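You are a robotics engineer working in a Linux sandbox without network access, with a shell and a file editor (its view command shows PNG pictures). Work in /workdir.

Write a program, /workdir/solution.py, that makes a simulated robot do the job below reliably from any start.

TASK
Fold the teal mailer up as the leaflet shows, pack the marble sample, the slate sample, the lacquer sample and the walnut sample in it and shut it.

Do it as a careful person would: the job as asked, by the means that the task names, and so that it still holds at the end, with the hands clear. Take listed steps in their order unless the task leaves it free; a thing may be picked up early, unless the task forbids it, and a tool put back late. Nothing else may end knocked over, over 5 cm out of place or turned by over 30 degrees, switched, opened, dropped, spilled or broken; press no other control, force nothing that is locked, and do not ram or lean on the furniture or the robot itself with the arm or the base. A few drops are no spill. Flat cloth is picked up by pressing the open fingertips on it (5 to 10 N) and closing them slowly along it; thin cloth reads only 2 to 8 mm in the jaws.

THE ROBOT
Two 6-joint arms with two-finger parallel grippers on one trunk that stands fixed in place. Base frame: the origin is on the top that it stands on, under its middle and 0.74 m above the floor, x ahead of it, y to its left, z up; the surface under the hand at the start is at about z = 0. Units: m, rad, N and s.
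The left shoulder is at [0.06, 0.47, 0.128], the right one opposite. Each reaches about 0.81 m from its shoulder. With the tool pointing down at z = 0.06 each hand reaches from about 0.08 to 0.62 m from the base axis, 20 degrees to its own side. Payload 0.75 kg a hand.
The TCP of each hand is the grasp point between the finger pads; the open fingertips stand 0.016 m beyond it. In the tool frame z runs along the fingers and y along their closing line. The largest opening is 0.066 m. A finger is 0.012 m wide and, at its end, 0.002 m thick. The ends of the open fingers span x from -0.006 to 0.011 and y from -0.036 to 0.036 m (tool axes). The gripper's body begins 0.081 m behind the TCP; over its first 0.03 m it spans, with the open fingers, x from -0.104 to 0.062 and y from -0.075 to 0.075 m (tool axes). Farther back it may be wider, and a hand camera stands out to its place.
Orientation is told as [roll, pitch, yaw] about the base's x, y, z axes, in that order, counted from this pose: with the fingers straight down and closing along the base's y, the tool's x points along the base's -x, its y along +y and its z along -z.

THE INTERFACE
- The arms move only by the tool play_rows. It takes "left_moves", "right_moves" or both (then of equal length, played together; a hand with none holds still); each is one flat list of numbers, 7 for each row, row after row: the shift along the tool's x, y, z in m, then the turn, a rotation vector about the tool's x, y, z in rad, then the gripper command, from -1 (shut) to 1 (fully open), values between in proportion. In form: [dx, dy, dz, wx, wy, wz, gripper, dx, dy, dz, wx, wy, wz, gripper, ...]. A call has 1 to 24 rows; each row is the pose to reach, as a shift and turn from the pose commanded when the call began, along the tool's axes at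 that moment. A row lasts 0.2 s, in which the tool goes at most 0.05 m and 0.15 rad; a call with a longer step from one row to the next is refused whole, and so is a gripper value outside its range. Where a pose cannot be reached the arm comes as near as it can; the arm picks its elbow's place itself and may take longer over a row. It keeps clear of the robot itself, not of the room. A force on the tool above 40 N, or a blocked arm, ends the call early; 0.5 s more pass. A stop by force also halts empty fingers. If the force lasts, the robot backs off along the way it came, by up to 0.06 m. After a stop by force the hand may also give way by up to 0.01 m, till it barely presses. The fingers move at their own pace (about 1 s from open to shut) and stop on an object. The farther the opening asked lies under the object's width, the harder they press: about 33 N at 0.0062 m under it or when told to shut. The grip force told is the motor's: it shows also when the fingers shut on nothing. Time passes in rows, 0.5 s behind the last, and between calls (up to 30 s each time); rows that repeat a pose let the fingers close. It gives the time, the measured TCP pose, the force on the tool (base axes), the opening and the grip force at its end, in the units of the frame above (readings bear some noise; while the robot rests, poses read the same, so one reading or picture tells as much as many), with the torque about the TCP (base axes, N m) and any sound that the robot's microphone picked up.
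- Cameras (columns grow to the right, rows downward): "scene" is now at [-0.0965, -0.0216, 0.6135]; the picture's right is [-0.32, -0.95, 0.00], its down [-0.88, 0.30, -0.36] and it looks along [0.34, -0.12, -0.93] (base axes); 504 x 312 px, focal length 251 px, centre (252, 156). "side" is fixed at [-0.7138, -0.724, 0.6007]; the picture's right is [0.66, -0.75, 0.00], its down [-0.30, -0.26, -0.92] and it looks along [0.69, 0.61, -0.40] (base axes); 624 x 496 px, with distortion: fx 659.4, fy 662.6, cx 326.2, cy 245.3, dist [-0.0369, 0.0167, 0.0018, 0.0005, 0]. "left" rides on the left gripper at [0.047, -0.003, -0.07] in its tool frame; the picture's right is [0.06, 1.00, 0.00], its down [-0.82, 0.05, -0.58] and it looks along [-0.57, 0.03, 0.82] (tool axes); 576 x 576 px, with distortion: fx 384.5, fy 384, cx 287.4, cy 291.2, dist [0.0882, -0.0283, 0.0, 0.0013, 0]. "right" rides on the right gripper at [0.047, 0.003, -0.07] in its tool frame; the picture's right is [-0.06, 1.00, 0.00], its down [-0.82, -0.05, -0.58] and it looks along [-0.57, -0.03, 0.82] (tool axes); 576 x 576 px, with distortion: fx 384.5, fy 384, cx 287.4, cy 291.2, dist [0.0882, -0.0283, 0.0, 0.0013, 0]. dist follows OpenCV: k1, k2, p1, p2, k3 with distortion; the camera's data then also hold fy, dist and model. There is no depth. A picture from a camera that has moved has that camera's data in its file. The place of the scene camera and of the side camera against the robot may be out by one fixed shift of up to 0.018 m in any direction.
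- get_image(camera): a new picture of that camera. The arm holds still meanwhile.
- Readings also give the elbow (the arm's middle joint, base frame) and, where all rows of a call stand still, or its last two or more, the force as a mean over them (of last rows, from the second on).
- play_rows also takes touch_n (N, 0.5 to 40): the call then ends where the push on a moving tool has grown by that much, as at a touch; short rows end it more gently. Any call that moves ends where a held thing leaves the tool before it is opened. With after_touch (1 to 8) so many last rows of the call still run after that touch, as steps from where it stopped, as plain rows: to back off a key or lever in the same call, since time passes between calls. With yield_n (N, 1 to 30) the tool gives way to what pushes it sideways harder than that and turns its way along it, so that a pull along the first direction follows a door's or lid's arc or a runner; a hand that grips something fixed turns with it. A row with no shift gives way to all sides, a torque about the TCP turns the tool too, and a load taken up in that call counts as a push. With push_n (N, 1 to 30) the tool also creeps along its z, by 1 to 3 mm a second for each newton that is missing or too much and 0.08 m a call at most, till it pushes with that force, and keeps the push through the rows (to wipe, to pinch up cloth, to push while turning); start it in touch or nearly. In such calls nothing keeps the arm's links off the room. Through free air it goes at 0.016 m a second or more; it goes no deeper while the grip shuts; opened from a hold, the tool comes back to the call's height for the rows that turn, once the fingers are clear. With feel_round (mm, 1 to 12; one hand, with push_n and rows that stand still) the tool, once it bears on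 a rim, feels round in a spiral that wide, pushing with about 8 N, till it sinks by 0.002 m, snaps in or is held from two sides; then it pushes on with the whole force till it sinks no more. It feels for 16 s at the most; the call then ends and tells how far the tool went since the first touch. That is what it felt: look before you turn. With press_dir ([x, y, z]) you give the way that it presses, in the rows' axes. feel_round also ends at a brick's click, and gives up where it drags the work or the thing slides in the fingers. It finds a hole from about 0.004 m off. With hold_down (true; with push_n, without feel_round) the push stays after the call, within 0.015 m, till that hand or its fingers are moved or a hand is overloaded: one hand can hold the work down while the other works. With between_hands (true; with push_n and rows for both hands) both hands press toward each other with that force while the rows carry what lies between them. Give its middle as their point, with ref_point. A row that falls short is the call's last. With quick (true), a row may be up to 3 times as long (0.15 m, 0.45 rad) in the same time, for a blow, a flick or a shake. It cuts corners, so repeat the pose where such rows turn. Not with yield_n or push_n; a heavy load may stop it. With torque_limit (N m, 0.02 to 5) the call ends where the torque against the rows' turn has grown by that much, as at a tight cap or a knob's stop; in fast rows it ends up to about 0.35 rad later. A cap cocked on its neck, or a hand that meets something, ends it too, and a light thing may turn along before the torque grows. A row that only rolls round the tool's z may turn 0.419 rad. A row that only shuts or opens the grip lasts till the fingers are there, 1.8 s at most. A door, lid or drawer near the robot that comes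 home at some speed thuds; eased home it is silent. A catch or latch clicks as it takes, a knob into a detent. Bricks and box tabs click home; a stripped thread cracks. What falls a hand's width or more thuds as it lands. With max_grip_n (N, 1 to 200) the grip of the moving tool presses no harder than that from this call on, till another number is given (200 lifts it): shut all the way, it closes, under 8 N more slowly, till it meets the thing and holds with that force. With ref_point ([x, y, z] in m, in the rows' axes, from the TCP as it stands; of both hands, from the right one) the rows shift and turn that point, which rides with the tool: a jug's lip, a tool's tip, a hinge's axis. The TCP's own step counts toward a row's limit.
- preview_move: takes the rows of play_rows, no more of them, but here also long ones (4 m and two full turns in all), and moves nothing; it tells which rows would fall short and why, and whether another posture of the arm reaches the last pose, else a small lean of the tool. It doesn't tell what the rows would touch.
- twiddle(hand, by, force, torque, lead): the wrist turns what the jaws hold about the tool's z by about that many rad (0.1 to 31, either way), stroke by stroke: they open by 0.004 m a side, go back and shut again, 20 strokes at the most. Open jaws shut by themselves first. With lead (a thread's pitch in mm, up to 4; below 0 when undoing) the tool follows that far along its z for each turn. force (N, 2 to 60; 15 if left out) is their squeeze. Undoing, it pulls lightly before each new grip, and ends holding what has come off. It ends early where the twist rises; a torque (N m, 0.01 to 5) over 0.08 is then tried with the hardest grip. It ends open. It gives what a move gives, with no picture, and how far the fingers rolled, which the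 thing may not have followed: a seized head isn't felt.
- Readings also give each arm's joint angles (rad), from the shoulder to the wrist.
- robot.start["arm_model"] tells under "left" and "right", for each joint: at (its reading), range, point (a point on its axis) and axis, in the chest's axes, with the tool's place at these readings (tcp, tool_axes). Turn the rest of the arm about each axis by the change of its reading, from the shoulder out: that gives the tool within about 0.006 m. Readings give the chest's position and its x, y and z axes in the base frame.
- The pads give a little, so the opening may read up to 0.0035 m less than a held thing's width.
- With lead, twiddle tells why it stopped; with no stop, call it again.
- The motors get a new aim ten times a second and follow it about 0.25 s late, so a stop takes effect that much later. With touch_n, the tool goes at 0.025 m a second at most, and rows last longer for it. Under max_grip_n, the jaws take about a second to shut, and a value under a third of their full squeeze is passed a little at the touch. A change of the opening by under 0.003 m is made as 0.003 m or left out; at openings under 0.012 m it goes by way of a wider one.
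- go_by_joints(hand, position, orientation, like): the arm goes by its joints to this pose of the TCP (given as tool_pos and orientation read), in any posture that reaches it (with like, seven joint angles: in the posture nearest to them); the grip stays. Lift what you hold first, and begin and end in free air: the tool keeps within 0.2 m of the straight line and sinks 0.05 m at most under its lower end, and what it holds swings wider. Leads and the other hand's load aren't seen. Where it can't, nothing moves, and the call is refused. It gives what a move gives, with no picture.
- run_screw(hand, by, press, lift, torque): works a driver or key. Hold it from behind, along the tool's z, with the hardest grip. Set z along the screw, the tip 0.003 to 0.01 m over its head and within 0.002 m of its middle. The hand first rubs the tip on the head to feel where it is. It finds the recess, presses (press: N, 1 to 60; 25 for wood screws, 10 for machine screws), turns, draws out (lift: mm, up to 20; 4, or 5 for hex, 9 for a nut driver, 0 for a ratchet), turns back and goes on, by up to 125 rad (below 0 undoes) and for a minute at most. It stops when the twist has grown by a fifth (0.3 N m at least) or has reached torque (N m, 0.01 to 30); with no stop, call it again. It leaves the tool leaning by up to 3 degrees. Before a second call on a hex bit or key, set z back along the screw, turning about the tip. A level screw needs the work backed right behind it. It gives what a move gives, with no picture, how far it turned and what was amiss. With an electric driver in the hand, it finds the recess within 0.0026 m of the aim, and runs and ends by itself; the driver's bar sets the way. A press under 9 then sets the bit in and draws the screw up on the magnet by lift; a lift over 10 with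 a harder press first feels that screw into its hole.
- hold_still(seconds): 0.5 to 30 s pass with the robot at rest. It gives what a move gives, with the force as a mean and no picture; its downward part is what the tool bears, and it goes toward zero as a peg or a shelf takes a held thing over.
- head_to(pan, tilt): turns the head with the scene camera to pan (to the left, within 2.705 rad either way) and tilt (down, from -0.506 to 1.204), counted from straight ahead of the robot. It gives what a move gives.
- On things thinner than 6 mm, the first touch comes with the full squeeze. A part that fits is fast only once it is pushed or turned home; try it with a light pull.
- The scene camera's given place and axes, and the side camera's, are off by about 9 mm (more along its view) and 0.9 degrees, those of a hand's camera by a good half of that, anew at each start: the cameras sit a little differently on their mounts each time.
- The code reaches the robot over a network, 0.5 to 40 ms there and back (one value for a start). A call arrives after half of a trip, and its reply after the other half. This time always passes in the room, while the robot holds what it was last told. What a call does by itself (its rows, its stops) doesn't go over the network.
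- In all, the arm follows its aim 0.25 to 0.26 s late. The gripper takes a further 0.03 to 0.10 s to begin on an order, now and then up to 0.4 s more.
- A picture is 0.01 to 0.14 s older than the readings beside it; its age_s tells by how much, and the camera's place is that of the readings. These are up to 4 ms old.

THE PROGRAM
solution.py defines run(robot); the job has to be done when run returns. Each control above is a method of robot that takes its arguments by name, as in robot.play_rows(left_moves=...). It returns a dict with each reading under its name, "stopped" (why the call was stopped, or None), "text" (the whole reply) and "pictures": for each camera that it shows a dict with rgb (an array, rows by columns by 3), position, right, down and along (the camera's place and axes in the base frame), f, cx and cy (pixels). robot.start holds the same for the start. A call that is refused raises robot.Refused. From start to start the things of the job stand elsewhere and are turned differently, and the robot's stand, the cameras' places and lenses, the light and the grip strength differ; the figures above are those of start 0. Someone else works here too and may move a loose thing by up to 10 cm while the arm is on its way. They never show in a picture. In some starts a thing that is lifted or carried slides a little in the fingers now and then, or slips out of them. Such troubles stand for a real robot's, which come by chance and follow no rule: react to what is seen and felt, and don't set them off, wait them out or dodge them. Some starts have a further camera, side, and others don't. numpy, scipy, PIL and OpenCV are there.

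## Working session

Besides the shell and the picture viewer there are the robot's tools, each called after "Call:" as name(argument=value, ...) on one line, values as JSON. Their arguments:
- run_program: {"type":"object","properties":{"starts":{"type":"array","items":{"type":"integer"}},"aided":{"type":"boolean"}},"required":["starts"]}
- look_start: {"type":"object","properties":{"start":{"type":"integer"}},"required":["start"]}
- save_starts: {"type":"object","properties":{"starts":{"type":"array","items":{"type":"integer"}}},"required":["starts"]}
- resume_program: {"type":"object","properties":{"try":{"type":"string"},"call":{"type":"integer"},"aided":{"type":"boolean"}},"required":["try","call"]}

Start 0 reads:
time_s: 0.0
left_tool_pos: [0.3943, 0.4688, 0.2016]
left_orientation: [0.002, 0.021, 0.0]
left_wrist_force: [-0.5, 0.6, -1.1]
left_moment: [-0.04, 0.02, -0.01]
left_grip_width: 0.066
left_gripper_force: 0.1
left_joint angles: [0.005, -0.065, 0.0, 1.735, -0.002, 1.492, 0.003]
left_elbow: [0.1, 0.4699, 0.431]
right_tool_pos: [0.2819, -0.3103, 0.3247]
right_orientation: [-0.01, 0.014, 0.002]
right_wrist_force: [-1.3, -0.2, 0.4]
right_moment: [-0.01, 0.03, 0.03]
right_grip_width: 0.066
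right_gripper_force: 0.0
right_joint angles: [0.625, -0.225, 0.0, 1.491, 0.0, 1.895, 0.621]
right_elbow: [0.053, -0.4751, 0.434]
chest position: [-0.0, 0.0001, 0.128]
chest axes: [[1.0, 0.0, 0.0], [0.0, 1.0, 0.0], [0.0, 0.0, 1.0]]
head pan, tilt: [-0.328, 1.201]
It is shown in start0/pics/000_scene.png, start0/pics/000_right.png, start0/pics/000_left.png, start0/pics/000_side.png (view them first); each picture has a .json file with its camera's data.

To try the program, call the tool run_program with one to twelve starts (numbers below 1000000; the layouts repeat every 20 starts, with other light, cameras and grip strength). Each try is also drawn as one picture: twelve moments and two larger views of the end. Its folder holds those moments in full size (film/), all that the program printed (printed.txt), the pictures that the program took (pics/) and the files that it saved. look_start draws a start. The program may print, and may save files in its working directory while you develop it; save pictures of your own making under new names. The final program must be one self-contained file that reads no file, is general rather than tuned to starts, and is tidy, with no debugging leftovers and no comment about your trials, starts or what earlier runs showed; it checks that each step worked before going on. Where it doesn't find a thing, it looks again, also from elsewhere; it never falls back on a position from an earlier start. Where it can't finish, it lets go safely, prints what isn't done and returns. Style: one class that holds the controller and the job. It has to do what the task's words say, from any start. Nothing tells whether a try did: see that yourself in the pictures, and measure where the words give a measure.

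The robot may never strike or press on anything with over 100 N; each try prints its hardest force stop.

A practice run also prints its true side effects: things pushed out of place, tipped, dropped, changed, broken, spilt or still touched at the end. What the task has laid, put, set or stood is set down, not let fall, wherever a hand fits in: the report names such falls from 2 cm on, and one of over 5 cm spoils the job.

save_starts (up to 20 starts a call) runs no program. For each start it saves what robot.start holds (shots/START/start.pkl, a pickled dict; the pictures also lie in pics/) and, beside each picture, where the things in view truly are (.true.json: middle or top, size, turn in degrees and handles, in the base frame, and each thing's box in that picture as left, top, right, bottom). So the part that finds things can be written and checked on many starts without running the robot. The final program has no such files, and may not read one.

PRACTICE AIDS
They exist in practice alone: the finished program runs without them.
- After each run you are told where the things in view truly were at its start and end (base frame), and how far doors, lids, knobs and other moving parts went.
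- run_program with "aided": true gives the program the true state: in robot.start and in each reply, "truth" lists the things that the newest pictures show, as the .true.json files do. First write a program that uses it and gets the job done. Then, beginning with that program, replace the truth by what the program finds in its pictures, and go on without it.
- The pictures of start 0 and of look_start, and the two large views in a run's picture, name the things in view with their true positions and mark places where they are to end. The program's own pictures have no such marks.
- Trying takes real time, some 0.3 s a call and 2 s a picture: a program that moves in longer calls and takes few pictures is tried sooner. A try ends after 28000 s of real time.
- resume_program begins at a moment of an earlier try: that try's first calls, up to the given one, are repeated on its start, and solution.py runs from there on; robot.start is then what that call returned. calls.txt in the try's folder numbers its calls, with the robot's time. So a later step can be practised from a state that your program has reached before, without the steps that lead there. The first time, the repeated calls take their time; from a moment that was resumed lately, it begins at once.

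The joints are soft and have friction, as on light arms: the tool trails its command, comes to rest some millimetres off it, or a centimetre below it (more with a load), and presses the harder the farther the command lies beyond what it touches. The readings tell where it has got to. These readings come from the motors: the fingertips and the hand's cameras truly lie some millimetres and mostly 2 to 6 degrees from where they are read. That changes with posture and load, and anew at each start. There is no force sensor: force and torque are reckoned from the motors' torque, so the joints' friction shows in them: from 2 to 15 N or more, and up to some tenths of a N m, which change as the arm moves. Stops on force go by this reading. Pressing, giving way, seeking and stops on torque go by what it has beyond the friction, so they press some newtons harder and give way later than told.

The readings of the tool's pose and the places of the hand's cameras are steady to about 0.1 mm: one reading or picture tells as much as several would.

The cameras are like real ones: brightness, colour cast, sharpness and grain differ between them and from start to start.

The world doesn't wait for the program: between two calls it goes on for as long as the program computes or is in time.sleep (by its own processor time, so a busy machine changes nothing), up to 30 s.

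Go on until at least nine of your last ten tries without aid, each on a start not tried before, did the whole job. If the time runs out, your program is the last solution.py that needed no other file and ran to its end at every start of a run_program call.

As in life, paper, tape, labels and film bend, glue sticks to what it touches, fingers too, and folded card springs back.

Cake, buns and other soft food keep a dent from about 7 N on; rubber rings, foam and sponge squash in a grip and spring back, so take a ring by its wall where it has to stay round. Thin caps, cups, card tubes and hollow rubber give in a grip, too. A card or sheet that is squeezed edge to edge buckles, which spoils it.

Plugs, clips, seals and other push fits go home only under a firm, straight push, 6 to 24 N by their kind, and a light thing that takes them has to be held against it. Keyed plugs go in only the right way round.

```bash
cd /workdir; ls -laR . | head -50; cat start0/pics/*.json; nproc; free -g; python3 -V
```

```text
.:
total 16
drwxr-xr-x  4 agent agent 4096 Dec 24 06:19 .
drwxr-xr-x 22 root  root  4096 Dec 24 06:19 ..
drwxr-xr-x  2 agent agent 4096 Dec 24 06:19 pics
drwxr-xr-x  3 agent agent 4096 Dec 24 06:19 start0

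./pics:
total 8
drwxr-xr-x 2 agent agent 4096 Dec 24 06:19 .
drwxr-xr-x 4 agent agent 4096 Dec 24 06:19 ..

./start0:
total 12
drwxr-xr-x 3 agent agent 4096 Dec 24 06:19 .
drwxr-xr-x 4 agent agent 4096 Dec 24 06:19 ..
drwxr-xr-x 2 agent agent 4096 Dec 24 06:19 pics

./start0/pics:
total 1524
drwxr-xr-x 2 agent agent   4096 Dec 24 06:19 .
drwxr-xr-x 3 agent agent   4096 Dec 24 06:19 ..
-rw-r--r-- 1 agent agent    273 Jan  1  1970 000_left.json
-rw-r--r-- 1 agent agent 356164 Jan  1  1970 000_left.png
-rw-r--r-- 1 agent agent    273 Jan  1  1970 000_right.json
-rw-r--r-- 1 agent agent 379424 Jan  1  1970 000_right.png
-rw-r--r-- 1 agent agent    199 Jan  1  1970 000_scene.json
-rw-r--r-- 1 agent agent 271435 Jan  1  1970 000_scene.png
-rw-r--r-- 1 agent agent    275 Jan  1  1970 000_side.json
-rw-r--r-- 1 agent agent 522209 Jan  1  1970 000_side.png
{"position": [0.3489, 0.4652, 0.2728], "right": [-0.0584, 0.9983, 0.0032], "down": [0.8291, 0.0468, 0.5571], "along": [0.5561, 0.0352, -0.8304], "f": 384.5, "cx": 287.4, "cy": 291.2, "fy": 384.0, "dist": [0.0882, -0.0283, 0.0, 0.0013, 0], "model": "radial", "age_s": 0.042}{"position": [0.2354, -0.3064, 0.3949], "right": [0.0591, 0.9982, -0.0104], "down": [0.8249, -0.043, 0.5636], "along": [0.562, -0.0419, -0.826], "f": 384.5, "cx": 287.4, "cy": 291.2, "fy": 384.0, "dist": [0.0882, -0.0283, 0.0, 0.0013, 0], "model": "radial", "age_s": 0.024}{"position": [-0.0965, -0.0216, 0.6135], "right": [-0.3223, -0.9466, 0.0], "down": [-0.8823, 0.3004, -0.3624], "along": [0.343, -0.1168, -0.932], "f": 251.3, "cx": 252.0, "cy": 156.0, "age_s": 0.028}{"position": [-0.7138, -0.724, 0.6007], "right": [0.6645, -0.7473, 0.0], "down": [-0.2971, -0.2642, -0.9175], "along": [0.6856, 0.6097, -0.3976], "f": 659.4, "cx": 326.2, "cy": 245.3, "fy": 662.6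, "dist": [-0.0369, 0.0167, 0.0018, 0.0005, 0], "model": "radial", "age_s": 0.1}2
               total        used        free      shared  buff/cache   available
Mem:               3           0           3           0           0           3
Swap:              0           0           0
Python 3.13.15
```

View /workdir/start0/pics/000_scene.png

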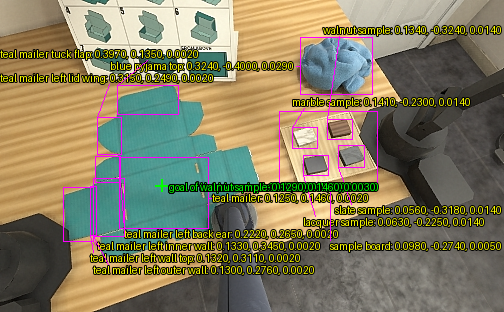

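View /workdir/start0/pics/000_right.png

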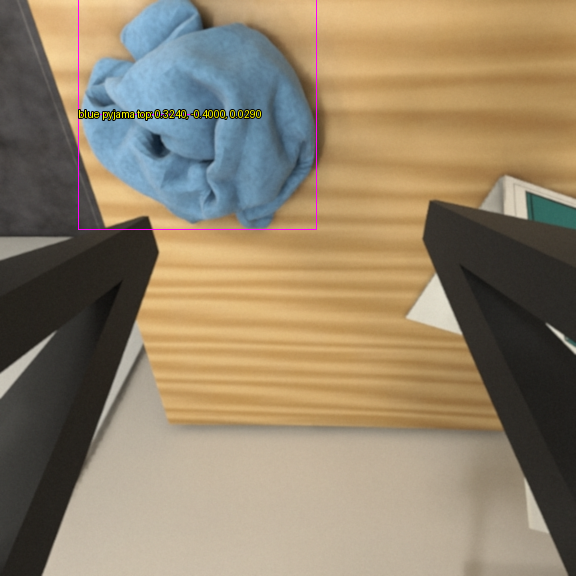

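View /workdir/start0/pics/000_left.png

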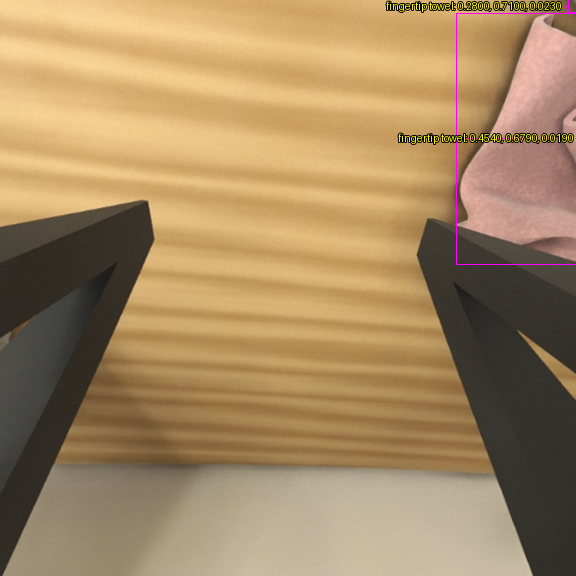

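View /workdir/start0/pics/000_side.png

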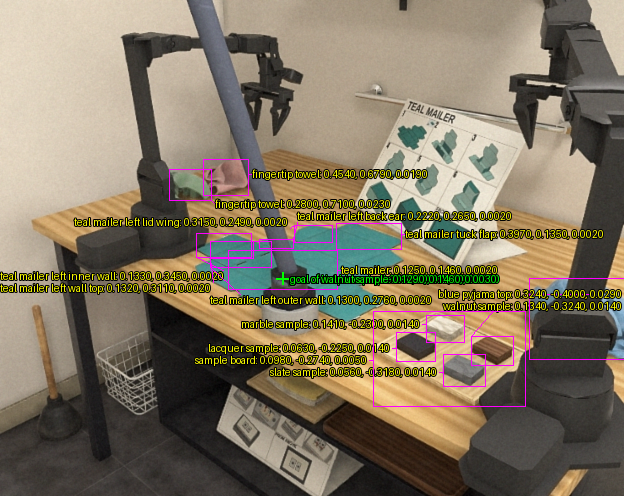

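Call:
save_starts(starts=[0,1,2,3,4,5,6,7,8,9,10,11,12,13,14,15,16,17,18,19])

```text
shots/0: start.pkl, pics/000_scene.true.json, pics/000_right.true.json, pics/000_left.true.json, pics/000_side.true.json
shots/1: start.pkl, pics/000_scene.true.json, pics/000_right.true.json, pics/000_left.true.json, pics/000_side.true.json
shots/2: start.pkl, pics/000_scene.true.json, pics/000_right.true.json, pics/000_left.true.json, pics/000_side.true.json
shots/3: start.pkl, pics/000_scene.true.json, pics/000_right.true.json, pics/000_left.true.json, pics/000_side.true.json
shots/4: start.pkl, pics/000_scene.true.json, pics/000_right.true.json, pics/000_left.true.json, pics/000_side.true.json
shots/5: start.pkl, pics/000_scene.true.json, pics/000_right.true.json, pics/000_left.true.json, pics/000_side.true.json
shots/6: start.pkl, pics/000_scene.true.json, pics/000_right.true.json, pics/000_left.true.json, pics/000_side.true.json
shots/7: start.pkl, pics/000_scene.true.json, pics/000_right.true.json, pics/000_left.true.json, pics/000_side.true.json
shots/8: start.pkl, pics/000_scene.true.json, pics/000_right.true.json, pics/000_left.true.json, pics/000_side.true.json
shots/9: start.pkl, pics/000_scene.true.json, pics/000_right.true.json, pics/000_left.true.json, pics/000_side.true.json
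shots/10: start.pkl, pics/000_scene.true.json, pics/000_right.true.json, pics/000_left.true.json, pics/000_side.true.json
shots/11: start.pkl, pics/000_scene.true.json, pics/000_right.true.json, pics/000_left.true.json, pics/000_side.true.json
shots/12: start.pkl, pics/000_scene.true.json, pics/000_right.true.json, pics/000_left.true.json, pics/000_side.true.json
shots/13: start.pkl, pics/000_scene.true.json, pics/000_right.true.json, pics/000_left.true.json, pics/000_side.true.json
shots/14: start.pkl, pics/000_scene.true.json, pics/000_right.true.json, pics/000_left.true.json, pics/000_side.true.json
shots/15: start.pkl, pics/000_scene.true.json, pics/000_right.true.json, pics/000_left.true.json, pics/000_side.true.json
shots/16: start.pkl, pics/000_scene.true.json, pics/000_right.true.json, pics/000_left.true.json, pics/000_side.true.json
shots/17: start.pkl, pics/000_scene.true.json, pics/000_right.true.json, pics/000_left.true.json, pics/000_side.true.json
shots/18: start.pkl, pics/000_scene.true.json, pics/000_right.true.json, pics/000_left.true.json, pics/000_side.true.json
shots/19: start.pkl, pics/000_scene.true.json, pics/000_right.true.json, pics/000_left.true.json, pics/000_side.true.json
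```

```bash
cd /workdir; ls -R shots/0 shots/1; cat shots/0/pics/000_scene.true.json; echo; cat shots/0/pics/000_side.true.json; python3 -c "
import pickle
s=pickle.load(open('shots/0/start.pkl','rb'))
for k,v in s.items():
    if k=='pictures':
        for c,p in v.items(): print(c,{a:(b.shape if a=='rgb' else b) for a,b in p.items()})
    else: print(k,':',v)
"; pip list 2>/dev/null
```

```text
shots/0:
pics
start.pkl

shots/0/pics:
000_left.json
000_left.png
000_left.true.json
000_right.json
000_right.png
000_right.true.json
000_scene.json
000_scene.png
000_scene.true.json
000_side.json
000_side.png
000_side.true.json

shots/1:
pics
start.pkl

shots/1/pics:
000_left.json
000_left.png
000_left.true.json
000_right.json
000_right.png
000_right.true.json
000_scene.json
000_scene.png
000_scene.true.json
000_side.json
000_side.png
000_side.true.json
{"time_s": 0.0, "things": [{"name": "teal mailer", "centre": [0.125, 0.146, 0.002], "size": [0.196, 0.123, 0.003], "yaw": -92.0, "tilt": 0, "foot_top_z": [0.0, 0.003], "box": [119, 157, 208, 228]}, {"name": "marble sample", "centre": [0.141, -0.23, 0.014], "size": [0.04, 0.05, 0.016], "yaw": 179.0, "tilt": 0, "foot_top_z": [0.006, 0.022], "box": [292, 127, 317, 148]}, {"name": "teal mailer inside", "top": [0.129, 0.146, 0.003], "size": [0.152, 0.096], "yaw": -92.0}, {"name": "slate sample", "centre": [0.056, -0.318, 0.014], "size": [0.04, 0.05, 0.016], "yaw": 179.0, "tilt": 0, "foot_top_z": [0.006, 0.022], "box": [338, 145, 364, 167]}, {"name": "lacquer sample", "centre": [0.063, -0.225, 0.014], "size": [0.04, 0.05, 0.016], "yaw": 173.0, "tilt": 0, "foot_top_z": [0.006, 0.022], "box": [303, 155, 328, 175]}, {"name": "walnut sample", "centre": [0.134, -0.324, 0.014], "size": [0.04, 0.05, 0.016], "yaw": 173.0, "tilt": 0, "foot_top_z":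 [0.006, 0.022], "box": [327, 119, 352, 139]}, {"name": "fingertip towel", "centre": [0.454, 0.679, 0.019], "corners": [[0.334, 0.617, 0.003], [0.496, 0.603, 0.018], [0.546, 0.674, 0.003], [0.453, 0.784, 0.016]], "top_z": 0.056, "own_corners": [[0.475, 0.755, 0.003], [0.546, 0.674, 0.003], [0.334, 0.617, 0.003], [0.465, 0.736, 0.029]], "lies_open": 0.33}, {"name": "teal mailer left lid wing", "centre": [0.315, 0.249, 0.002], "handles": [[0.329, 0.271, 0.002]], "moves": "turns", "axis": [1.0, -0.04, 0.0], "pivot": [0.311, 0.226, 0.002], "now": 0.0, "shut_open": [90.0, 0.0], "box": [97, 117, 121, 154]}, {"name": "blue pyjama top", "centre": [0.324, -0.4, 0.029], "corners": [[0.226, -0.405, 0.006], [0.298, -0.506, 0.002], [0.42, -0.435, 0.002], [0.331, -0.302, 0.036]], "top_z": 0.091, "own_corners": [[0.372, -0.42, 0.002], [0.306, -0.414, 0.001], [0.238, -0.42, 0.001], [0.389, -0.362, 0.001]], "lies_open": 0.2, "neck": [0.269, -0.385, 0.022], "box": [300, 37, 372, 94]}, {"name": "fingertip towel", "centre": [0.28, 0.71, 0.023], "corners": [[0.208, 0.637, 0.01], [0.319, 0.618, 0.007], [0.348, 0.796, 0.008], [0.222, 0.756, 0.007]], "top_z": 0.056, "own_corners": [[0.336, 0.695, 0.003], [0.292, 0.608, 0.003], [0.227, 0.621, 0.003], [0.358, 0.745, 0.003]], "lies_open": 0.27}, {"name": "teal mailer left back ear", "centre": [0.222, 0.265, 0.002], "handles": [[0.219, 0.287, 0.002]], "moves": "turns", "axis": [1.0, -0.04, 0.0], "pivot": [0.223, 0.237, 0.002], "now": 0.0, "shut_open": [90.0, 0.0], "box": [95, 156, 120, 182]}, {"name": "teal mailer left inner wall", "centre": [0.133, 0.345, 0.002], "handles": [[0.134, 0.369, 0.002]], "moves": "turns", "axis": [1.0, -0.04, 0.0], "pivot": [0.132, 0.314, 0.002], "now": 0.0, "shut_open": [90.0, 0.0], "box": [63, 187, 93, 241]}, {"name":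 "teal mailer left wall top", "centre": [0.132, 0.311, 0.002], "moves": "turns", "axis": [1.0, -0.04, 0.0], "pivot": [0.132, 0.307, 0.002], "now": 0.0, "shut_open": [90.0, 0.0], "box": [90, 186, 96, 235]}, {"name": "sample board", "centre": [0.098, -0.274, 0.005], "size": [0.17, 0.2, 0.009], "yaw": 176.0, "tilt": 0, "foot_top_z": [0.0, 0.009], "box": [279, 111, 377, 189]}, {"name": "teal mailer left outer wall", "centre": [0.13, 0.276, 0.002], "moves": "turns", "axis": [1.0, -0.04, 0.0], "pivot": [0.129, 0.245, 0.002], "now": 0.0, "shut_open": [90.0, 0.0], "box": [93, 178, 124, 236]}, {"name": "teal mailer tuck flap", "centre": [0.397, 0.135, 0.002], "handles": [[0.417, 0.134, 0.002]], "moves": "turns", "axis": [-0.04, -1.0, 0.0], "pivot": [0.369, 0.136, 0.002], "now": -0.0, "shut_open": [90.0, 0.0], "box": [117, 85, 178, 114]}]}
{"time_s": 0.0, "things": [{"name": "teal mailer", "centre": [0.125, 0.146, 0.002], "size": [0.196, 0.123, 0.003], "yaw": -92.0, "tilt": 0, "foot_top_z": [0.0, 0.003], "box": [228, 250, 337, 289]}, {"name": "marble sample", "centre": [0.141, -0.23, 0.014], "size": [0.04, 0.05, 0.016], "yaw": 179.0, "tilt": 0, "foot_top_z": [0.006, 0.022], "box": [426, 315, 464, 342]}, {"name": "teal mailer inside", "top": [0.129, 0.146, 0.003], "size": [0.152, 0.096], "yaw": -92.0}, {"name": "slate sample", "centre": [0.056, -0.318, 0.014], "size": [0.04, 0.05, 0.016], "yaw": 179.0, "tilt": 0, "foot_top_z": [0.006, 0.022], "box": [443, 354, 485, 386]}, {"name": "lacquer sample", "centre": [0.063, -0.225, 0.014], "size": [0.04, 0.05, 0.016], "yaw": 173.0, "tilt": 0, "foot_top_z": [0.006, 0.022], "box": [396, 332, 435, 361]}, {"name": "walnut sample", "centre": [0.134, -0.324, 0.014], "size": [0.04, 0.05, 0.016], "yaw": 173.0, "tilt": 0, "foot_top_z": [0.006, 0.022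], "box": [471, 336, 513, 365]}, {"name": "fingertip towel", "centre": [0.454, 0.679, 0.019], "corners": [[0.334, 0.617, 0.003], [0.496, 0.603, 0.018], [0.546, 0.674, 0.003], [0.453, 0.784, 0.016]], "top_z": 0.056, "own_corners": [[0.475, 0.755, 0.003], [0.546, 0.674, 0.003], [0.334, 0.617, 0.003], [0.465, 0.736, 0.029]], "lies_open": 0.33, "box": [203, 159, 248, 195]}, {"name": "teal mailer left lid wing", "centre": [0.315, 0.249, 0.002], "handles": [[0.329, 0.271, 0.002]], "moves": "turns", "axis": [1.0, -0.04, 0.0], "pivot": [0.311, 0.226, 0.002], "now": 0.0, "shut_open": [90.0, 0.0], "box": [294, 225, 332, 242]}, {"name": "blue pyjama top", "centre": [0.324, -0.4, 0.029], "corners": [[0.226, -0.405, 0.006], [0.298, -0.506, 0.002], [0.42, -0.435, 0.002], [0.331, -0.302, 0.036]], "top_z": 0.091, "own_corners": [[0.372, -0.42, 0.002], [0.306, -0.414, 0.001], [0.238, -0.42, 0.001], [0.389, -0.362, 0.001]], "lies_open": 0.2, "neck": [0.269, -0.385, 0.022], "box": [529, 278, 650, 359]}, {"name": "fingertip towel", "centre": [0.28, 0.71, 0.023], "corners": [[0.208, 0.637, 0.01], [0.319, 0.618, 0.007], [0.348, 0.796, 0.008], [0.222, 0.756, 0.007]], "top_z": 0.056, "own_corners": [[0.336, 0.695, 0.003], [0.292, 0.608, 0.003], [0.227, 0.621, 0.003], [0.358, 0.745, 0.003]], "lies_open": 0.27, "box": [169, 169, 211, 200]}, {"name": "teal mailer left back ear", "centre": [0.222, 0.265, 0.002], "handles": [[0.219, 0.287, 0.002]], "moves": "turns", "axis": [1.0, -0.04, 0.0], "pivot": [0.223, 0.237, 0.002], "now": 0.0, "shut_open": [90.0, 0.0], "box": [259, 239, 293, 248]}, {"name": "teal mailer left inner wall", "centre": [0.133, 0.345, 0.002], "handles": [[0.134, 0.369, 0.002]], "moves": "turns", "axis": [1.0, -0.04, 0.0], "pivot": [0.132, 0.314, 0.002], "now": 0.0, "shut_open": [90.0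, 0.0], "box": [196, 233, 251, 257]}, {"name": "teal mailer left wall top", "centre": [0.132, 0.311, 0.002], "moves": "turns", "axis": [1.0, -0.04, 0.0], "pivot": [0.132, 0.307, 0.002], "now": 0.0, "shut_open": [90.0, 0.0], "box": [210, 241, 253, 258]}, {"name": "sample board", "centre": [0.098, -0.274, 0.005], "size": [0.17, 0.2, 0.009], "yaw": 176.0, "tilt": 0, "foot_top_z": [0.0, 0.009], "box": [373, 311, 525, 406]}, {"name": "teal mailer left outer wall", "centre": [0.13, 0.276, 0.002], "moves": "turns", "axis": [1.0, -0.04, 0.0], "pivot": [0.129, 0.245, 0.002], "now": 0.0, "shut_open": [90.0, 0.0], "box": [210, 241, 271, 267]}, {"name": "teal mailer tuck flap", "centre": [0.397, 0.135, 0.002], "handles": [[0.417, 0.134, 0.002]], "moves": "turns", "axis": [-0.04, -1.0, 0.0], "pivot": [0.369, 0.136, 0.002], "now": -0.0, "shut_open": [90.0, 0.0], "box": [336, 223, 401, 249]}]}stopped : None
text : time_s: 0.0
left_tool_pos: [0.3943, 0.4688, 0.2016]
left_orientation: [0.002, 0.021, 0.0]
left_wrist_force: [-0.5, 0.6, -1.1]
left_moment: [-0.04, 0.02, -0.01]
left_grip_width: 0.066
left_gripper_force: 0.1
left_joint angles: [0.005, -0.065, 0.0, 1.735, -0.002, 1.492, 0.003]
left_elbow: [0.1, 0.4699, 0.431]
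right_tool_pos: [0.2819, -0.3103, 0.3247]
right_orientation: [-0.01, 0.014, 0.002]
right_wrist_force: [-1.3, -0.2, 0.4]
right_moment: [-0.01, 0.03, 0.03]
right_grip_width: 0.066
right_gripper_force: 0.0
right_joint angles: [0.625, -0.225, 0.0, 1.491, 0.0, 1.895, 0.621]
right_elbow: [0.053, -0.4751, 0.434]
chest position: [-0.0, 0.0001, 0.128]
chest axes: [[1.0, 0.0, 0.0], [0.0, 1.0, 0.0], [0.0, 0.0, 1.0]]
head pan, tilt: [-0.328, 1.201]
time_s : 0.0
left_tool_pos : [0.3943, 0.4688, 0.2016]
left_orientation : [0.002, 0.021, 0.0]
left_wrist_force : [-0.5, 0.6, -1.1]
left_moment : [-0.04, 0.02, -0.01]
left_grip_width : 0.066
left_gripper_force : 0.1
left_joint angles : [0.005, -0.065, 0.0, 1.735, -0.002, 1.492, 0.003]
left_elbow : [0.1, 0.4699, 0.431]
right_tool_pos : [0.2819, -0.3103, 0.3247]
right_orientation : [-0.01, 0.014, 0.002]
right_wrist_force : [-1.3, -0.2, 0.4]
right_moment : [-0.01, 0.03, 0.03]
right_grip_width : 0.066
right_gripper_force : 0.0
right_joint angles : [0.625, -0.225, 0.0, 1.491, 0.0, 1.895, 0.621]
right_elbow : [0.053, -0.4751, 0.434]
chest position : [-0.0, 0.0001, 0.128]
chest axes : [[1.0, 0.0, 0.0], [0.0, 1.0, 0.0], [0.0, 0.0, 1.0]]
head pan, tilt : [-0.328, 1.201]
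scene {'position': array([-0.0965, -0.0216,  0.6135]), 'right': array([-0.3223, -0.9466,  0.    ]), 'down': array([-0.8823,  0.3004, -0.3624]), 'along': array([ 0.343 , -0.1168, -0.932 ]), 'f': 251.3, 'cx': 252.0, 'cy': 156.0, 'age_s': 0.028, 'rgb': (312, 504, 3)}
right {'position': array([ 0.2354, -0.3064,  0.3949]), 'right': array([ 0.0591,  0.9982, -0.0104]), 'down': array([ 0.8249, -0.043 ,  0.5636]), 'along': array([ 0.562 , -0.0419, -0.826 ]), 'f': 384.5, 'cx': 287.4, 'cy': 291.2, 'fy': 384.0, 'dist': array([ 0.0882, -0.0283,  0.    ,  0.0013,  0.    ]), 'model': 'radial', 'age_s': 0.024, 'rgb': (576, 576, 3)}
left {'position': array([0.3489, 0.4652, 0.2728]), 'right': array([-0.0584,  0.9983,  0.0032]), 'down': array([0.8291, 0.0468, 0.5571]), 'along': array([ 0.5561,  0.0352, -0.8304]), 'f': 384.5, 'cx': 287.4, 'cy': 291.2, 'fy': 384.0, 'dist': array([ 0.0882, -0.0283,  0.    ,  0.0013,  0.    ]), 'model': 'radial', 'age_s': 0.042, 'rgb': (576, 576, 3)}
side {'position': array([-0.7138, -0.724 ,  0.6007]), 'right': array([ 0.6645, -0.7473,  0.    ]), 'down': array([-0.2971, -0.2642, -0.9175]), 'along': array([ 0.6856,  0.6097, -0.3976]), 'f': 659.4, 'cx': 326.2, 'cy': 245.3, 'fy': 662.6, 'dist': array([-0.0369,  0.0167,  0.0018,  0.0005,  0.    ]), 'model': 'radial', 'age_s': 0.1, 'rgb': (496, 624, 3)}
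arm_model : {'left': {'at': [0.00524, -0.06493, 0.0, 1.73556, -0.00192, 1.49261, 0.00419], 'range': [[-3.05433, 3.05433], [-1.81514, 1.22173], [0.0, 0.0], [0.03491, 3.10669], [-3.05433, 3.05433], [-1.8326, 2.19911], [-3.05433, 3.05433]], 'point': [[0.06, 0.47, -0.048], [0.06, 0.47, 0.0], [0.06, 0.47, 0.0], [0.0999, 0.4698, 0.3033], [0.2989, 0.4688, 0.2833], [0.3984, 0.4682, 0.2734], [0.3962, 0.4685, 0.1687]], 'axis': [[0.0, 0.0, -1.0], [0.0052, 1.0, 0.0], [0.0, 0.0, 0.0], [0.0052, 1.0, 0.0], [-0.995, 0.0052, 0.0996], [0.0054, 1.0, 0.002], [0.0216, -0.0021, 0.9998]], 'slides': [False, False, False, False, False, False, False], 'tcp': [0.3942, 0.4687, 0.0737], 'tool_axes': [[-0.9998, 0.0003, 0.0208], [0.0004, 1.0, 0.0021], [-0.0208, 0.0021, -0.9998]]}, 'right': {'at': [0.6243, -0.22585, 0.0, 1.49016, 0.00052, 1.89455, 0.62169], 'range': [[-3.05433, 3.05433], [-1.81514, 1.22173], [0.0, 0.0], [0.03491, 3.10669], [-3.05433, 3.05433], [-1.8326, 2.19911], [-3.05433, 3.05433]], 'point': [[0.06, -0.47, -0.048], [0.06, -0.47, 0.0], [0.06, -0.47, 0.0], [0.0526, -0.4753, 0.3058], [0.2073, -0.3639, 0.3661], [0.2847, -0.3081, 0.3963], [0.2832, -0.3092, 0.2915]], 'axis': [[0.0, 0.0, 1.0], [-0.5846, 0.8114, 0.0], [0.0, 0.0, 0.0], [-0.5846, 0.8114, 0.0], [0.7736, 0.5573, 0.3017], [-0.5847, 0.8113, 0.0005], [-0.0144, -0.0097, -0.9998]], 'slides': [False, False, False, False, False, False, False], 'tcp': [0.2819, -0.3101, 0.1965], 'tool_axes': [[-0.9999, -0.0019, 0.0136], [-0.002, 1.0, -0.0097], [-0.0136, -0.0097, -0.9999]]}}
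```

```bash
cd /workdir; python3 -c "
import numpy, scipy, cv2, PIL; print(numpy.__version__, scipy.__version__, cv2.__version__, PIL.__version__)
try:
    import matplotlib; print('mpl', matplotlib.__version__)
except Exception as e: print(e)
"; which gcc g++ cc
cat > /tmp/m.py <<'E'
import pickle,json,glob,numpy as np,cv2
ims=[]
for s in range(20):
    st=pickle.load(open(f'shots/{s}/start.pkl','rb'))
    T={}
    for f in glob.glob(f'shots/{s}/pics/*.true.json'):
        for t in json.load(open(f))['things']: T[t['name']]=t
    m=T.get('teal mailer'); b=T.get('sample board')
    print(s,list(st['pictures']),st['head pan, tilt'],st['pictures']['scene']['rgb'].shape,st['pictures']['scene']['position'], st['pictures']['scene']['f'], st['left_tool_pos'],st['right_tool_pos'])
    print('   mailer',m and (m['centre'],m['size'],m['yaw']),'board',b and (b['centre'],b['yaw']), T.get('teal mailer inside'))
    print('   ',[ (n,t['centre'],t['size'],t['yaw']) for n,t in T.items() if n.endswith('sample')])
    print('   ',[n for n in T if not n.endswith('sample') and 'mailer' not in n])
    ims.append(cv2.resize(st['pictures']['scene']['rgb'],(504,312)))
g=np.vstack([np.hstack(ims[i*4:i*4+4]) for i in range(5)])
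cv2.imwrite('/tmp/all.png',g[...,::-1])
E
python3 /tmp/m.py
```

```text
2.3.5 1.16.1 4.12.0 12.3.0
No module named 'matplotlib'
0 ['scene', 'right', 'left', 'side'] [-0.328, 1.201] (312, 504, 3) [-0.0965 -0.0216  0.6135] 251.3 [0.3943, 0.4688, 0.2016] [0.2819, -0.3103, 0.3247]
   mailer ([0.125, 0.146, 0.002], [0.196, 0.123, 0.003], -92.0) board ([0.098, -0.274, 0.005], 176.0) {'name': 'teal mailer inside', 'top': [0.129, 0.146, 0.003], 'size': [0.152, 0.096], 'yaw': -92.0}
    [('marble sample', [0.141, -0.23, 0.014], [0.04, 0.05, 0.016], 179.0), ('slate sample', [0.056, -0.318, 0.014], [0.04, 0.05, 0.016], 179.0), ('lacquer sample', [0.063, -0.225, 0.014], [0.04, 0.05, 0.016], 173.0), ('walnut sample', [0.134, -0.324, 0.014], [0.04, 0.05, 0.016], 173.0)]
    ['fingertip towel', 'blue pyjama top', 'sample board']
1 ['scene', 'right', 'left', 'side'] [-0.11, 1.251] (312, 504, 3) [-0.0987 -0.0067  0.6102] 218.1 [0.3501, 0.0402, 0.2025] [0.3078, -0.174, 0.2325]
   mailer ([0.065, 0.177, 0.002], [0.196, 0.123, 0.003], -85.0) board ([0.083, -0.159, 0.005], -95.0) {'name': 'teal mailer inside', 'top': [0.069, 0.177, 0.003], 'size': [0.152, 0.096], 'yaw': -85.0}
    [('marble sample', [0.039, -0.116, 0.014], [0.04, 0.05, 0.016], -92.0), ('slate sample', [0.126, -0.202, 0.014], [0.04, 0.05, 0.016], -92.0), ('lacquer sample', [0.033, -0.194, 0.014], [0.04, 0.05, 0.016], -98.0), ('walnut sample', [0.133, -0.124, 0.014], [0.04, 0.05, 0.016], -98.0)]
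    ['blue pyjama top', 'sample board']
2 ['scene', 'right', 'left', 'side'] [-0.274, 1.19] (312, 504, 3) [-0.0944 -0.0185  0.6141] 199.8 [0.3346, 0.1099, 0.2045] [0.3028, -0.1824, 0.2516]
   mailer ([0.103, 0.174, 0.002], [0.196, 0.123, 0.003], -103.0) board ([0.224, -0.167, 0.005], -176.0) {'name': 'teal mailer inside', 'top': [0.107, 0.173, 0.003], 'size': [0.152, 0.096], 'yaw': -103.0}
    [('marble sample', [0.26, -0.118, 0.014], [0.04, 0.05, 0.016], -173.0), ('slate sample', [0.189, -0.216, 0.014], [0.04, 0.05, 0.016], -173.0), ('lacquer sample', [0.182, -0.123, 0.014], [0.04, 0.05, 0.016], -179.0), ('walnut sample', [0.266, -0.211, 0.014], [0.04, 0.05, 0.016], -179.0)]
    ['sample board', 'blue pyjama top']
3 ['scene', 'right', 'left', 'side'] [0.279, 1.201] (312, 504, 3) [-0.0955  0.0185  0.6135] 215.2 [0.3487, 0.0494, 0.2033] [0.4106, -0.3128, 0.2424]
   mailer ([0.12, 0.161, 0.002], [0.196, 0.123, 0.003], -106.0) board None {'name': 'teal mailer inside', 'top': [0.124, 0.16, 0.003], 'size': [0.152, 0.096], 'yaw': -106.0}
    [('marble sample', [0.151, -0.228, 0.014], [0.04, 0.05, 0.016], 0.0), ('slate sample', [0.233, -0.138, 0.014], [0.04, 0.05, 0.016], 0.0), ('lacquer sample', [0.229, -0.232, 0.014], [0.04, 0.05, 0.016], -6.0), ('walnut sample', [0.155, -0.135, 0.014], [0.04, 0.05, 0.016], -6.0)]
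    ['blue pyjama top']
4 ['scene', 'right', 'left', 'side'] [0.096, 1.101] (312, 504, 3) [-0.0834  0.0074  0.6206] 198.7 [0.3443, 0.0728, 0.2033] [0.306, -0.1766, 0.2925]
   mailer ([0.047, 0.176, 0.002], [0.196, 0.123, 0.003], -113.0) board ([0.183, -0.16, 0.005], 171.0) {'name': 'teal mailer inside', 'top': [0.051, 0.175, 0.003], 'size': [0.152, 0.096], 'yaw': -113.0}
    [('marble sample', [0.229, -0.119, 0.014], [0.04, 0.05, 0.016], 174.0), ('slate sample', [0.137, -0.2, 0.014], [0.04, 0.05, 0.016], 174.0), ('lacquer sample', [0.151, -0.108, 0.014], [0.04, 0.05, 0.016], 168.0), ('walnut sample', [0.214, -0.212, 0.014], [0.04, 0.05, 0.016], 168.0)]
    ['sample board', 'blue pyjama top']
5 ['scene', 'right', 'left', 'side'] [0.426, 1.201] (312, 504, 3) [-0.0989  0.0277  0.6135] 189.8 [0.3391, 0.0993, 0.2346] [0.358, -0.2151, 0.2287]
   mailer ([0.035, 0.182, 0.002], [0.196, 0.123, 0.003], -72.0) board ([0.195, -0.172, 0.005], 6.0) {'name': 'teal mailer inside', 'top': [0.039, 0.183, 0.003], 'size': [0.152, 0.096], 'yaw': -72.0}
    [('marble sample', [0.161, -0.223, 0.014], [0.04, 0.05, 0.016], 9.0), ('slate sample', [0.229, -0.121, 0.014], [0.04, 0.05, 0.016], 9.0), ('lacquer sample', [0.239, -0.215, 0.014], [0.04, 0.05, 0.016], 3.0), ('walnut sample', [0.151, -0.129, 0.014], [0.04, 0.05, 0.016], 3.0)]
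    ['blue pyjama top', 'sample board']
6 ['scene', 'right', 'left', 'side'] [0.283, 1.201] (312, 504, 3) [-0.0956  0.0187  0.6135] 190.4 [0.3412, 0.0868, 0.2039] [0.2981, -0.19, 0.2814]
   mailer ([0.119, 0.174, 0.002], [0.196, 0.123, 0.003], -118.0) board None {'name': 'teal mailer inside', 'top': [0.123, 0.172, 0.003], 'size': [0.152, 0.096], 'yaw': -118.0}
    [('marble sample', [0.074, -0.129, 0.014], [0.04, 0.05, 0.016], -96.0), ('slate sample', [0.154, -0.221, 0.014], [0.04, 0.05, 0.016], -96.0), ('lacquer sample', [0.062, -0.206, 0.014], [0.04, 0.05, 0.016], -102.0), ('walnut sample', [0.167, -0.144, 0.014], [0.04, 0.05, 0.016], -102.0)]
    ['blue pyjama top']
7 ['scene', 'right', 'left', 'side'] [-0.068, 1.098] (312, 504, 3) [-0.0829 -0.0053  0.6208] 228.6 [0.3472, 0.0637, 0.235] [0.343, -0.3051, 0.2326]
   mailer ([0.047, 0.174, 0.002], [0.196, 0.123, 0.003], -107.0) board ([0.094, -0.163, 0.005], -82.0) {'name': 'teal mailer inside', 'top': [0.05, 0.173, 0.003], 'size': [0.152, 0.096], 'yaw': -107.0}
    [('marble sample', [0.042, -0.13, 0.014], [0.04, 0.05, 0.016], -79.0), ('slate sample', [0.146, -0.195, 0.014], [0.04, 0.05, 0.016], -79.0), ('lacquer sample', [0.053, -0.208, 0.014], [0.04, 0.05, 0.016], -85.0), ('walnut sample', [0.135, -0.118, 0.014], [0.04, 0.05, 0.016], -85.0)]
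    ['blue pyjama top', 'sample board']
8 ['scene', 'right', 'left', 'side'] [-0.222, 1.201] (312, 504, 3) [-0.0945 -0.0148  0.6135] 234.2 [0.287, -0.0116, 0.2029] [0.303, -0.4189, 0.3268]
   mailer ([0.07, 0.159, 0.002], [0.196, 0.123, 0.003], -90.0) board None {'name': 'teal mailer inside', 'top': [0.074, 0.159, 0.003], 'size': [0.152, 0.096], 'yaw': -90.0}
    [('marble sample', [0.123, -0.212, 0.014], [0.04, 0.05, 0.016], 163.0), ('slate sample', [0.017, -0.272, 0.014], [0.04, 0.05, 0.016], 163.0), ('lacquer sample', [0.05, -0.184, 0.014], [0.04, 0.05, 0.016], 157.0), ('walnut sample', [0.09, -0.3, 0.014], [0.04, 0.05, 0.016], 157.0)]
    ['blue pyjama top']
9 ['scene', 'right', 'left', 'side'] [0.161, 1.14] (312, 504, 3) [-0.0878  0.0116  0.6176] 198.3 [0.3381, 0.0998, 0.2039] [0.3415, -0.241, 0.2626]
   mailer ([0.108, 0.172, 0.002], [0.196, 0.123, 0.003], -79.0) board None {'name': 'teal mailer inside', 'top': [0.112, 0.173, 0.003], 'size': [0.152, 0.096], 'yaw': -79.0}
    [('marble sample', [0.089, -0.131, 0.014], [0.04, 0.05, 0.016], -77.0), ('slate sample', [0.195, -0.192, 0.014], [0.04, 0.05, 0.016], -77.0), ('lacquer sample', [0.102, -0.208, 0.014], [0.04, 0.05, 0.016], -83.0), ('walnut sample', [0.182, -0.116, 0.014], [0.04, 0.05, 0.016], -83.0)]
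    ['blue pyjama top']
10 ['scene', 'right', 'left', 'side'] [-0.105, 1.161] (312, 504, 3) [-0.0892 -0.0075  0.6163] 226.9 [0.2866, -0.0065, 0.203] [0.3849, -0.4622, 0.2491]
   mailer ([0.126, 0.152, 0.002], [0.196, 0.123, 0.003], -103.0) board None {'name': 'teal mailer inside', 'top': [0.13, 0.151, 0.003], 'size': [0.152, 0.096], 'yaw': -103.0}
    [('marble sample', [0.125, -0.174, 0.014], [0.04, 0.05, 0.016], -155.0), ('slate sample', [0.088, -0.29, 0.014], [0.04, 0.05, 0.016], -155.0), ('lacquer sample', [0.053, -0.203, 0.014], [0.04, 0.05, 0.016], -161.0), ('walnut sample', [0.16, -0.261, 0.014], [0.04, 0.05, 0.016], -161.0)]
    ['blue pyjama top']
11 ['scene', 'right', 'left', 'side'] [-0.077, 1.201] (312, 504, 3) [-0.0932 -0.0051  0.6135] 223.5 [0.3957, 0.4679, 0.2525] [0.3208, -0.3718, 0.2596]
   mailer ([0.132, 0.177, 0.002], [0.196, 0.123, 0.003], -106.0) board ([0.119, -0.262, 0.005], -23.0) {'name': 'teal mailer inside', 'top': [0.136, 0.175, 0.003], 'size': [0.152, 0.096], 'yaw': -106.0}
    [('marble sample', [0.065, -0.29, 0.014], [0.04, 0.05, 0.016], -20.0), ('slate sample', [0.174, -0.235, 0.014], [0.04, 0.05, 0.016], -20.0), ('lacquer sample', [0.137, -0.321, 0.014], [0.04, 0.05, 0.016], -26.0), ('walnut sample', [0.102, -0.204, 0.014], [0.04, 0.05, 0.016], -26.0)]
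    ['blue pyjama top', 'fingertip towel', 'sample board']
12 ['scene', 'right', 'left', 'side'] [-0.169, 1.201] (312, 504, 3) [-0.0939 -0.0113  0.6134] 239.1 [0.3941, 0.4712, 0.2018] [0.2877, -0.4353, 0.3244]
   mailer ([0.109, 0.161, 0.002], [0.196, 0.123, 0.003], -88.0) board None {'name': 'teal mailer inside', 'top': [0.113, 0.161, 0.003], 'size': [0.152, 0.096], 'yaw': -88.0}
    [('marble sample', [0.035, -0.335, 0.014], [0.04, 0.05, 0.016], 21.0), ('slate sample', [0.08, -0.222, 0.014], [0.04, 0.05, 0.016], 21.0), ('lacquer sample', [0.109, -0.311, 0.014], [0.04, 0.05, 0.016], 15.0), ('walnut sample', [0.006, -0.246, 0.014], [0.04, 0.05, 0.016], 15.0)]
    ['fingertip towel', 'blue pyjama top']
13 ['scene', 'right', 'left', 'side'] [-0.298, 1.098] (312, 504, 3) [-0.0861 -0.0228  0.621 ] 223.5 [0.2868, -0.0054, 0.2028] [0.3003, -0.44, 0.3331]
   mailer ([0.139, 0.148, 0.002], [0.196, 0.123, 0.003], -106.0) board None {'name': 'teal mailer inside', 'top': [0.143, 0.147, 0.003], 'size': [0.152, 0.096], 'yaw': -106.0}
    [('marble sample', [0.068, -0.225, 0.014], [0.04, 0.05, 0.016], -120.0), ('slate sample', [0.105, -0.341, 0.014], [0.04, 0.05, 0.016], -120.0), ('lacquer sample', [0.025, -0.29, 0.014], [0.04, 0.05, 0.016], -126.0), ('walnut sample', [0.147, -0.276, 0.014], [0.04, 0.05, 0.016], -126.0)]
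    []
14 ['scene', 'right', 'left', 'side'] [-0.079, 1.201] (312, 504, 3) [-0.0931 -0.0053  0.6135] 211.8 [0.3958, 0.469, 0.2838] [0.2634, -0.3608, 0.2898]
   mailer ([0.101, 0.172, 0.002], [0.196, 0.123, 0.003], -92.0) board ([0.107, -0.227, 0.005], -154.0) {'name': 'teal mailer inside', 'top': [0.105, 0.172, 0.003], 'size': [0.152, 0.096], 'yaw': -92.0}
    [('marble sample', [0.121, -0.168, 0.014], [0.04, 0.05, 0.016], -151.0), ('slate sample', [0.093, -0.287, 0.014], [0.04, 0.05, 0.016], -151.0), ('lacquer sample', [0.051, -0.202, 0.014], [0.04, 0.05, 0.016], -157.0), ('walnut sample', [0.163, -0.252, 0.014], [0.04, 0.05, 0.016], -157.0)]
    ['blue pyjama top', 'fingertip towel', 'sample board']
15 ['scene', 'right', 'left', 'side'] [0.11, 1.201] (312, 504, 3) [-0.0933  0.0073  0.6135] 216.1 [0.3944, 0.4706, 0.2018] [0.3405, -0.4658, 0.3105]
   mailer ([0.112, 0.177, 0.002], [0.196, 0.123, 0.003], -117.0) board None {'name': 'teal mailer inside', 'top': [0.115, 0.175, 0.003], 'size': [0.152, 0.096], 'yaw': -117.0}
    [('marble sample', [0.001, -0.223, 0.014], [0.04, 0.05, 0.016], -75.0), ('slate sample', [0.109, -0.279, 0.014], [0.04, 0.05, 0.016], -75.0), ('lacquer sample', [0.017, -0.299, 0.014], [0.04, 0.05, 0.016], -81.0), ('walnut sample', [0.093, -0.203, 0.014], [0.04, 0.05, 0.016], -81.0)]
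    ['fingertip towel', 'blue pyjama top']
16 ['scene', 'right', 'left', 'side'] [-0.504, 1.201] (312, 504, 3) [-0.1013 -0.0324  0.6135] 205.5 [0.3957, 0.4702, 0.2515] [0.3309, -0.3919, 0.2575]
   mailer ([0.149, 0.155, 0.002], [0.196, 0.123, 0.003], -102.0) board ([0.072, -0.288, 0.005], -6.0) {'name': 'teal mailer inside', 'top': [0.153, 0.154, 0.003], 'size': [0.152, 0.096], 'yaw': -102.0}
    [('marble sample', [0.028, -0.331, 0.014], [0.04, 0.05, 0.016], -3.0), ('slate sample', [0.115, -0.245, 0.014], [0.04, 0.05, 0.016], -3.0), ('lacquer sample', [0.106, -0.339, 0.014], [0.04, 0.05, 0.016], -9.0), ('walnut sample', [0.038, -0.237, 0.014], [0.04, 0.05, 0.016], -9.0)]
    ['blue pyjama top', 'fingertip towel', 'sample board']
17 ['scene', 'right', 'left', 'side'] [0.059, 1.201] (312, 504, 3) [-0.0931  0.004   0.6135] 237.5 [0.3966, 0.4693, 0.2897] [0.3507, -0.3666, 0.2968]
   mailer ([0.041, 0.184, 0.002], [0.196, 0.123, 0.003], -109.0) board ([0.066, -0.25, 0.005], 126.0) {'name': 'teal mailer inside', 'top': [0.045, 0.183, 0.003], 'size': [0.152, 0.096], 'yaw': -109.0}
    [('marble sample', [0.126, -0.253, 0.014], [0.04, 0.05, 0.016], 129.0), ('slate sample', [0.005, -0.246, 0.014], [0.04, 0.05, 0.016], 129.0), ('lacquer sample', [0.081, -0.19, 0.014], [0.04, 0.05, 0.016], 123.0), ('walnut sample', [0.05, -0.309, 0.014], [0.04, 0.05, 0.016], 123.0)]
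    ['blue pyjama top', 'fingertip towel', 'sample board']
18 ['scene', 'right', 'left', 'side'] [0.358, 1.201] (312, 504, 3) [-0.0972  0.0234  0.6135] 240.9 [0.3319, 0.1179, 0.2043] [0.3503, -0.228, 0.2425]
   mailer ([0.113, 0.184, 0.002], [0.196, 0.123, 0.003], -77.0) board ([0.209, -0.181, 0.005], 102.0) {'name': 'teal mailer inside', 'top': [0.116, 0.185, 0.003], 'size': [0.152, 0.096], 'yaw': -77.0}
    [('marble sample', [0.263, -0.21, 0.014], [0.04, 0.05, 0.016], 105.0), ('slate sample', [0.155, -0.153, 0.014], [0.04, 0.05, 0.016], 105.0), ('lacquer sample', [0.247, -0.134, 0.014], [0.04, 0.05, 0.016], 99.0), ('walnut sample', [0.171, -0.229, 0.014], [0.04, 0.05, 0.016], 99.0)]
    ['blue pyjama top', 'sample board']
19 ['scene', 'right', 'left', 'side'] [-0.293, 1.119] (312, 504, 3) [-0.088  -0.0218  0.6192] 210.3 [0.2876, -0.0108, 0.2029] [0.3733, -0.3907, 0.2918]
   mailer ([0.13, 0.177, 0.002], [0.196, 0.123, 0.003], -57.0) board None {'name': 'teal mailer inside', 'top': [0.134, 0.18, 0.003], 'size': [0.152, 0.096], 'yaw': -57.0}
    [('marble sample', [0.158, -0.219, 0.014], [0.04, 0.05, 0.016], 145.0), ('slate sample', [0.038, -0.245, 0.014], [0.04, 0.05, 0.016], 145.0), ('lacquer sample', [0.097, -0.171, 0.014], [0.04, 0.05, 0.016], 139.0), ('walnut sample', [0.1, -0.293, 0.014], [0.04, 0.05, 0.016], 139.0)]
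    ['blue pyjama top']which: no gcc in (/usr/local/sbin:/usr/local/bin:/usr/sbin:/usr/bin:/sbin:/bin)
which: no g++ in (/usr/local/sbin:/usr/local/bin:/usr/sbin:/usr/bin:/sbin:/bin)
which: no cc in (/usr/local/sbin:/usr/local/bin:/usr/sbin:/usr/bin:/sbin:/bin)
```

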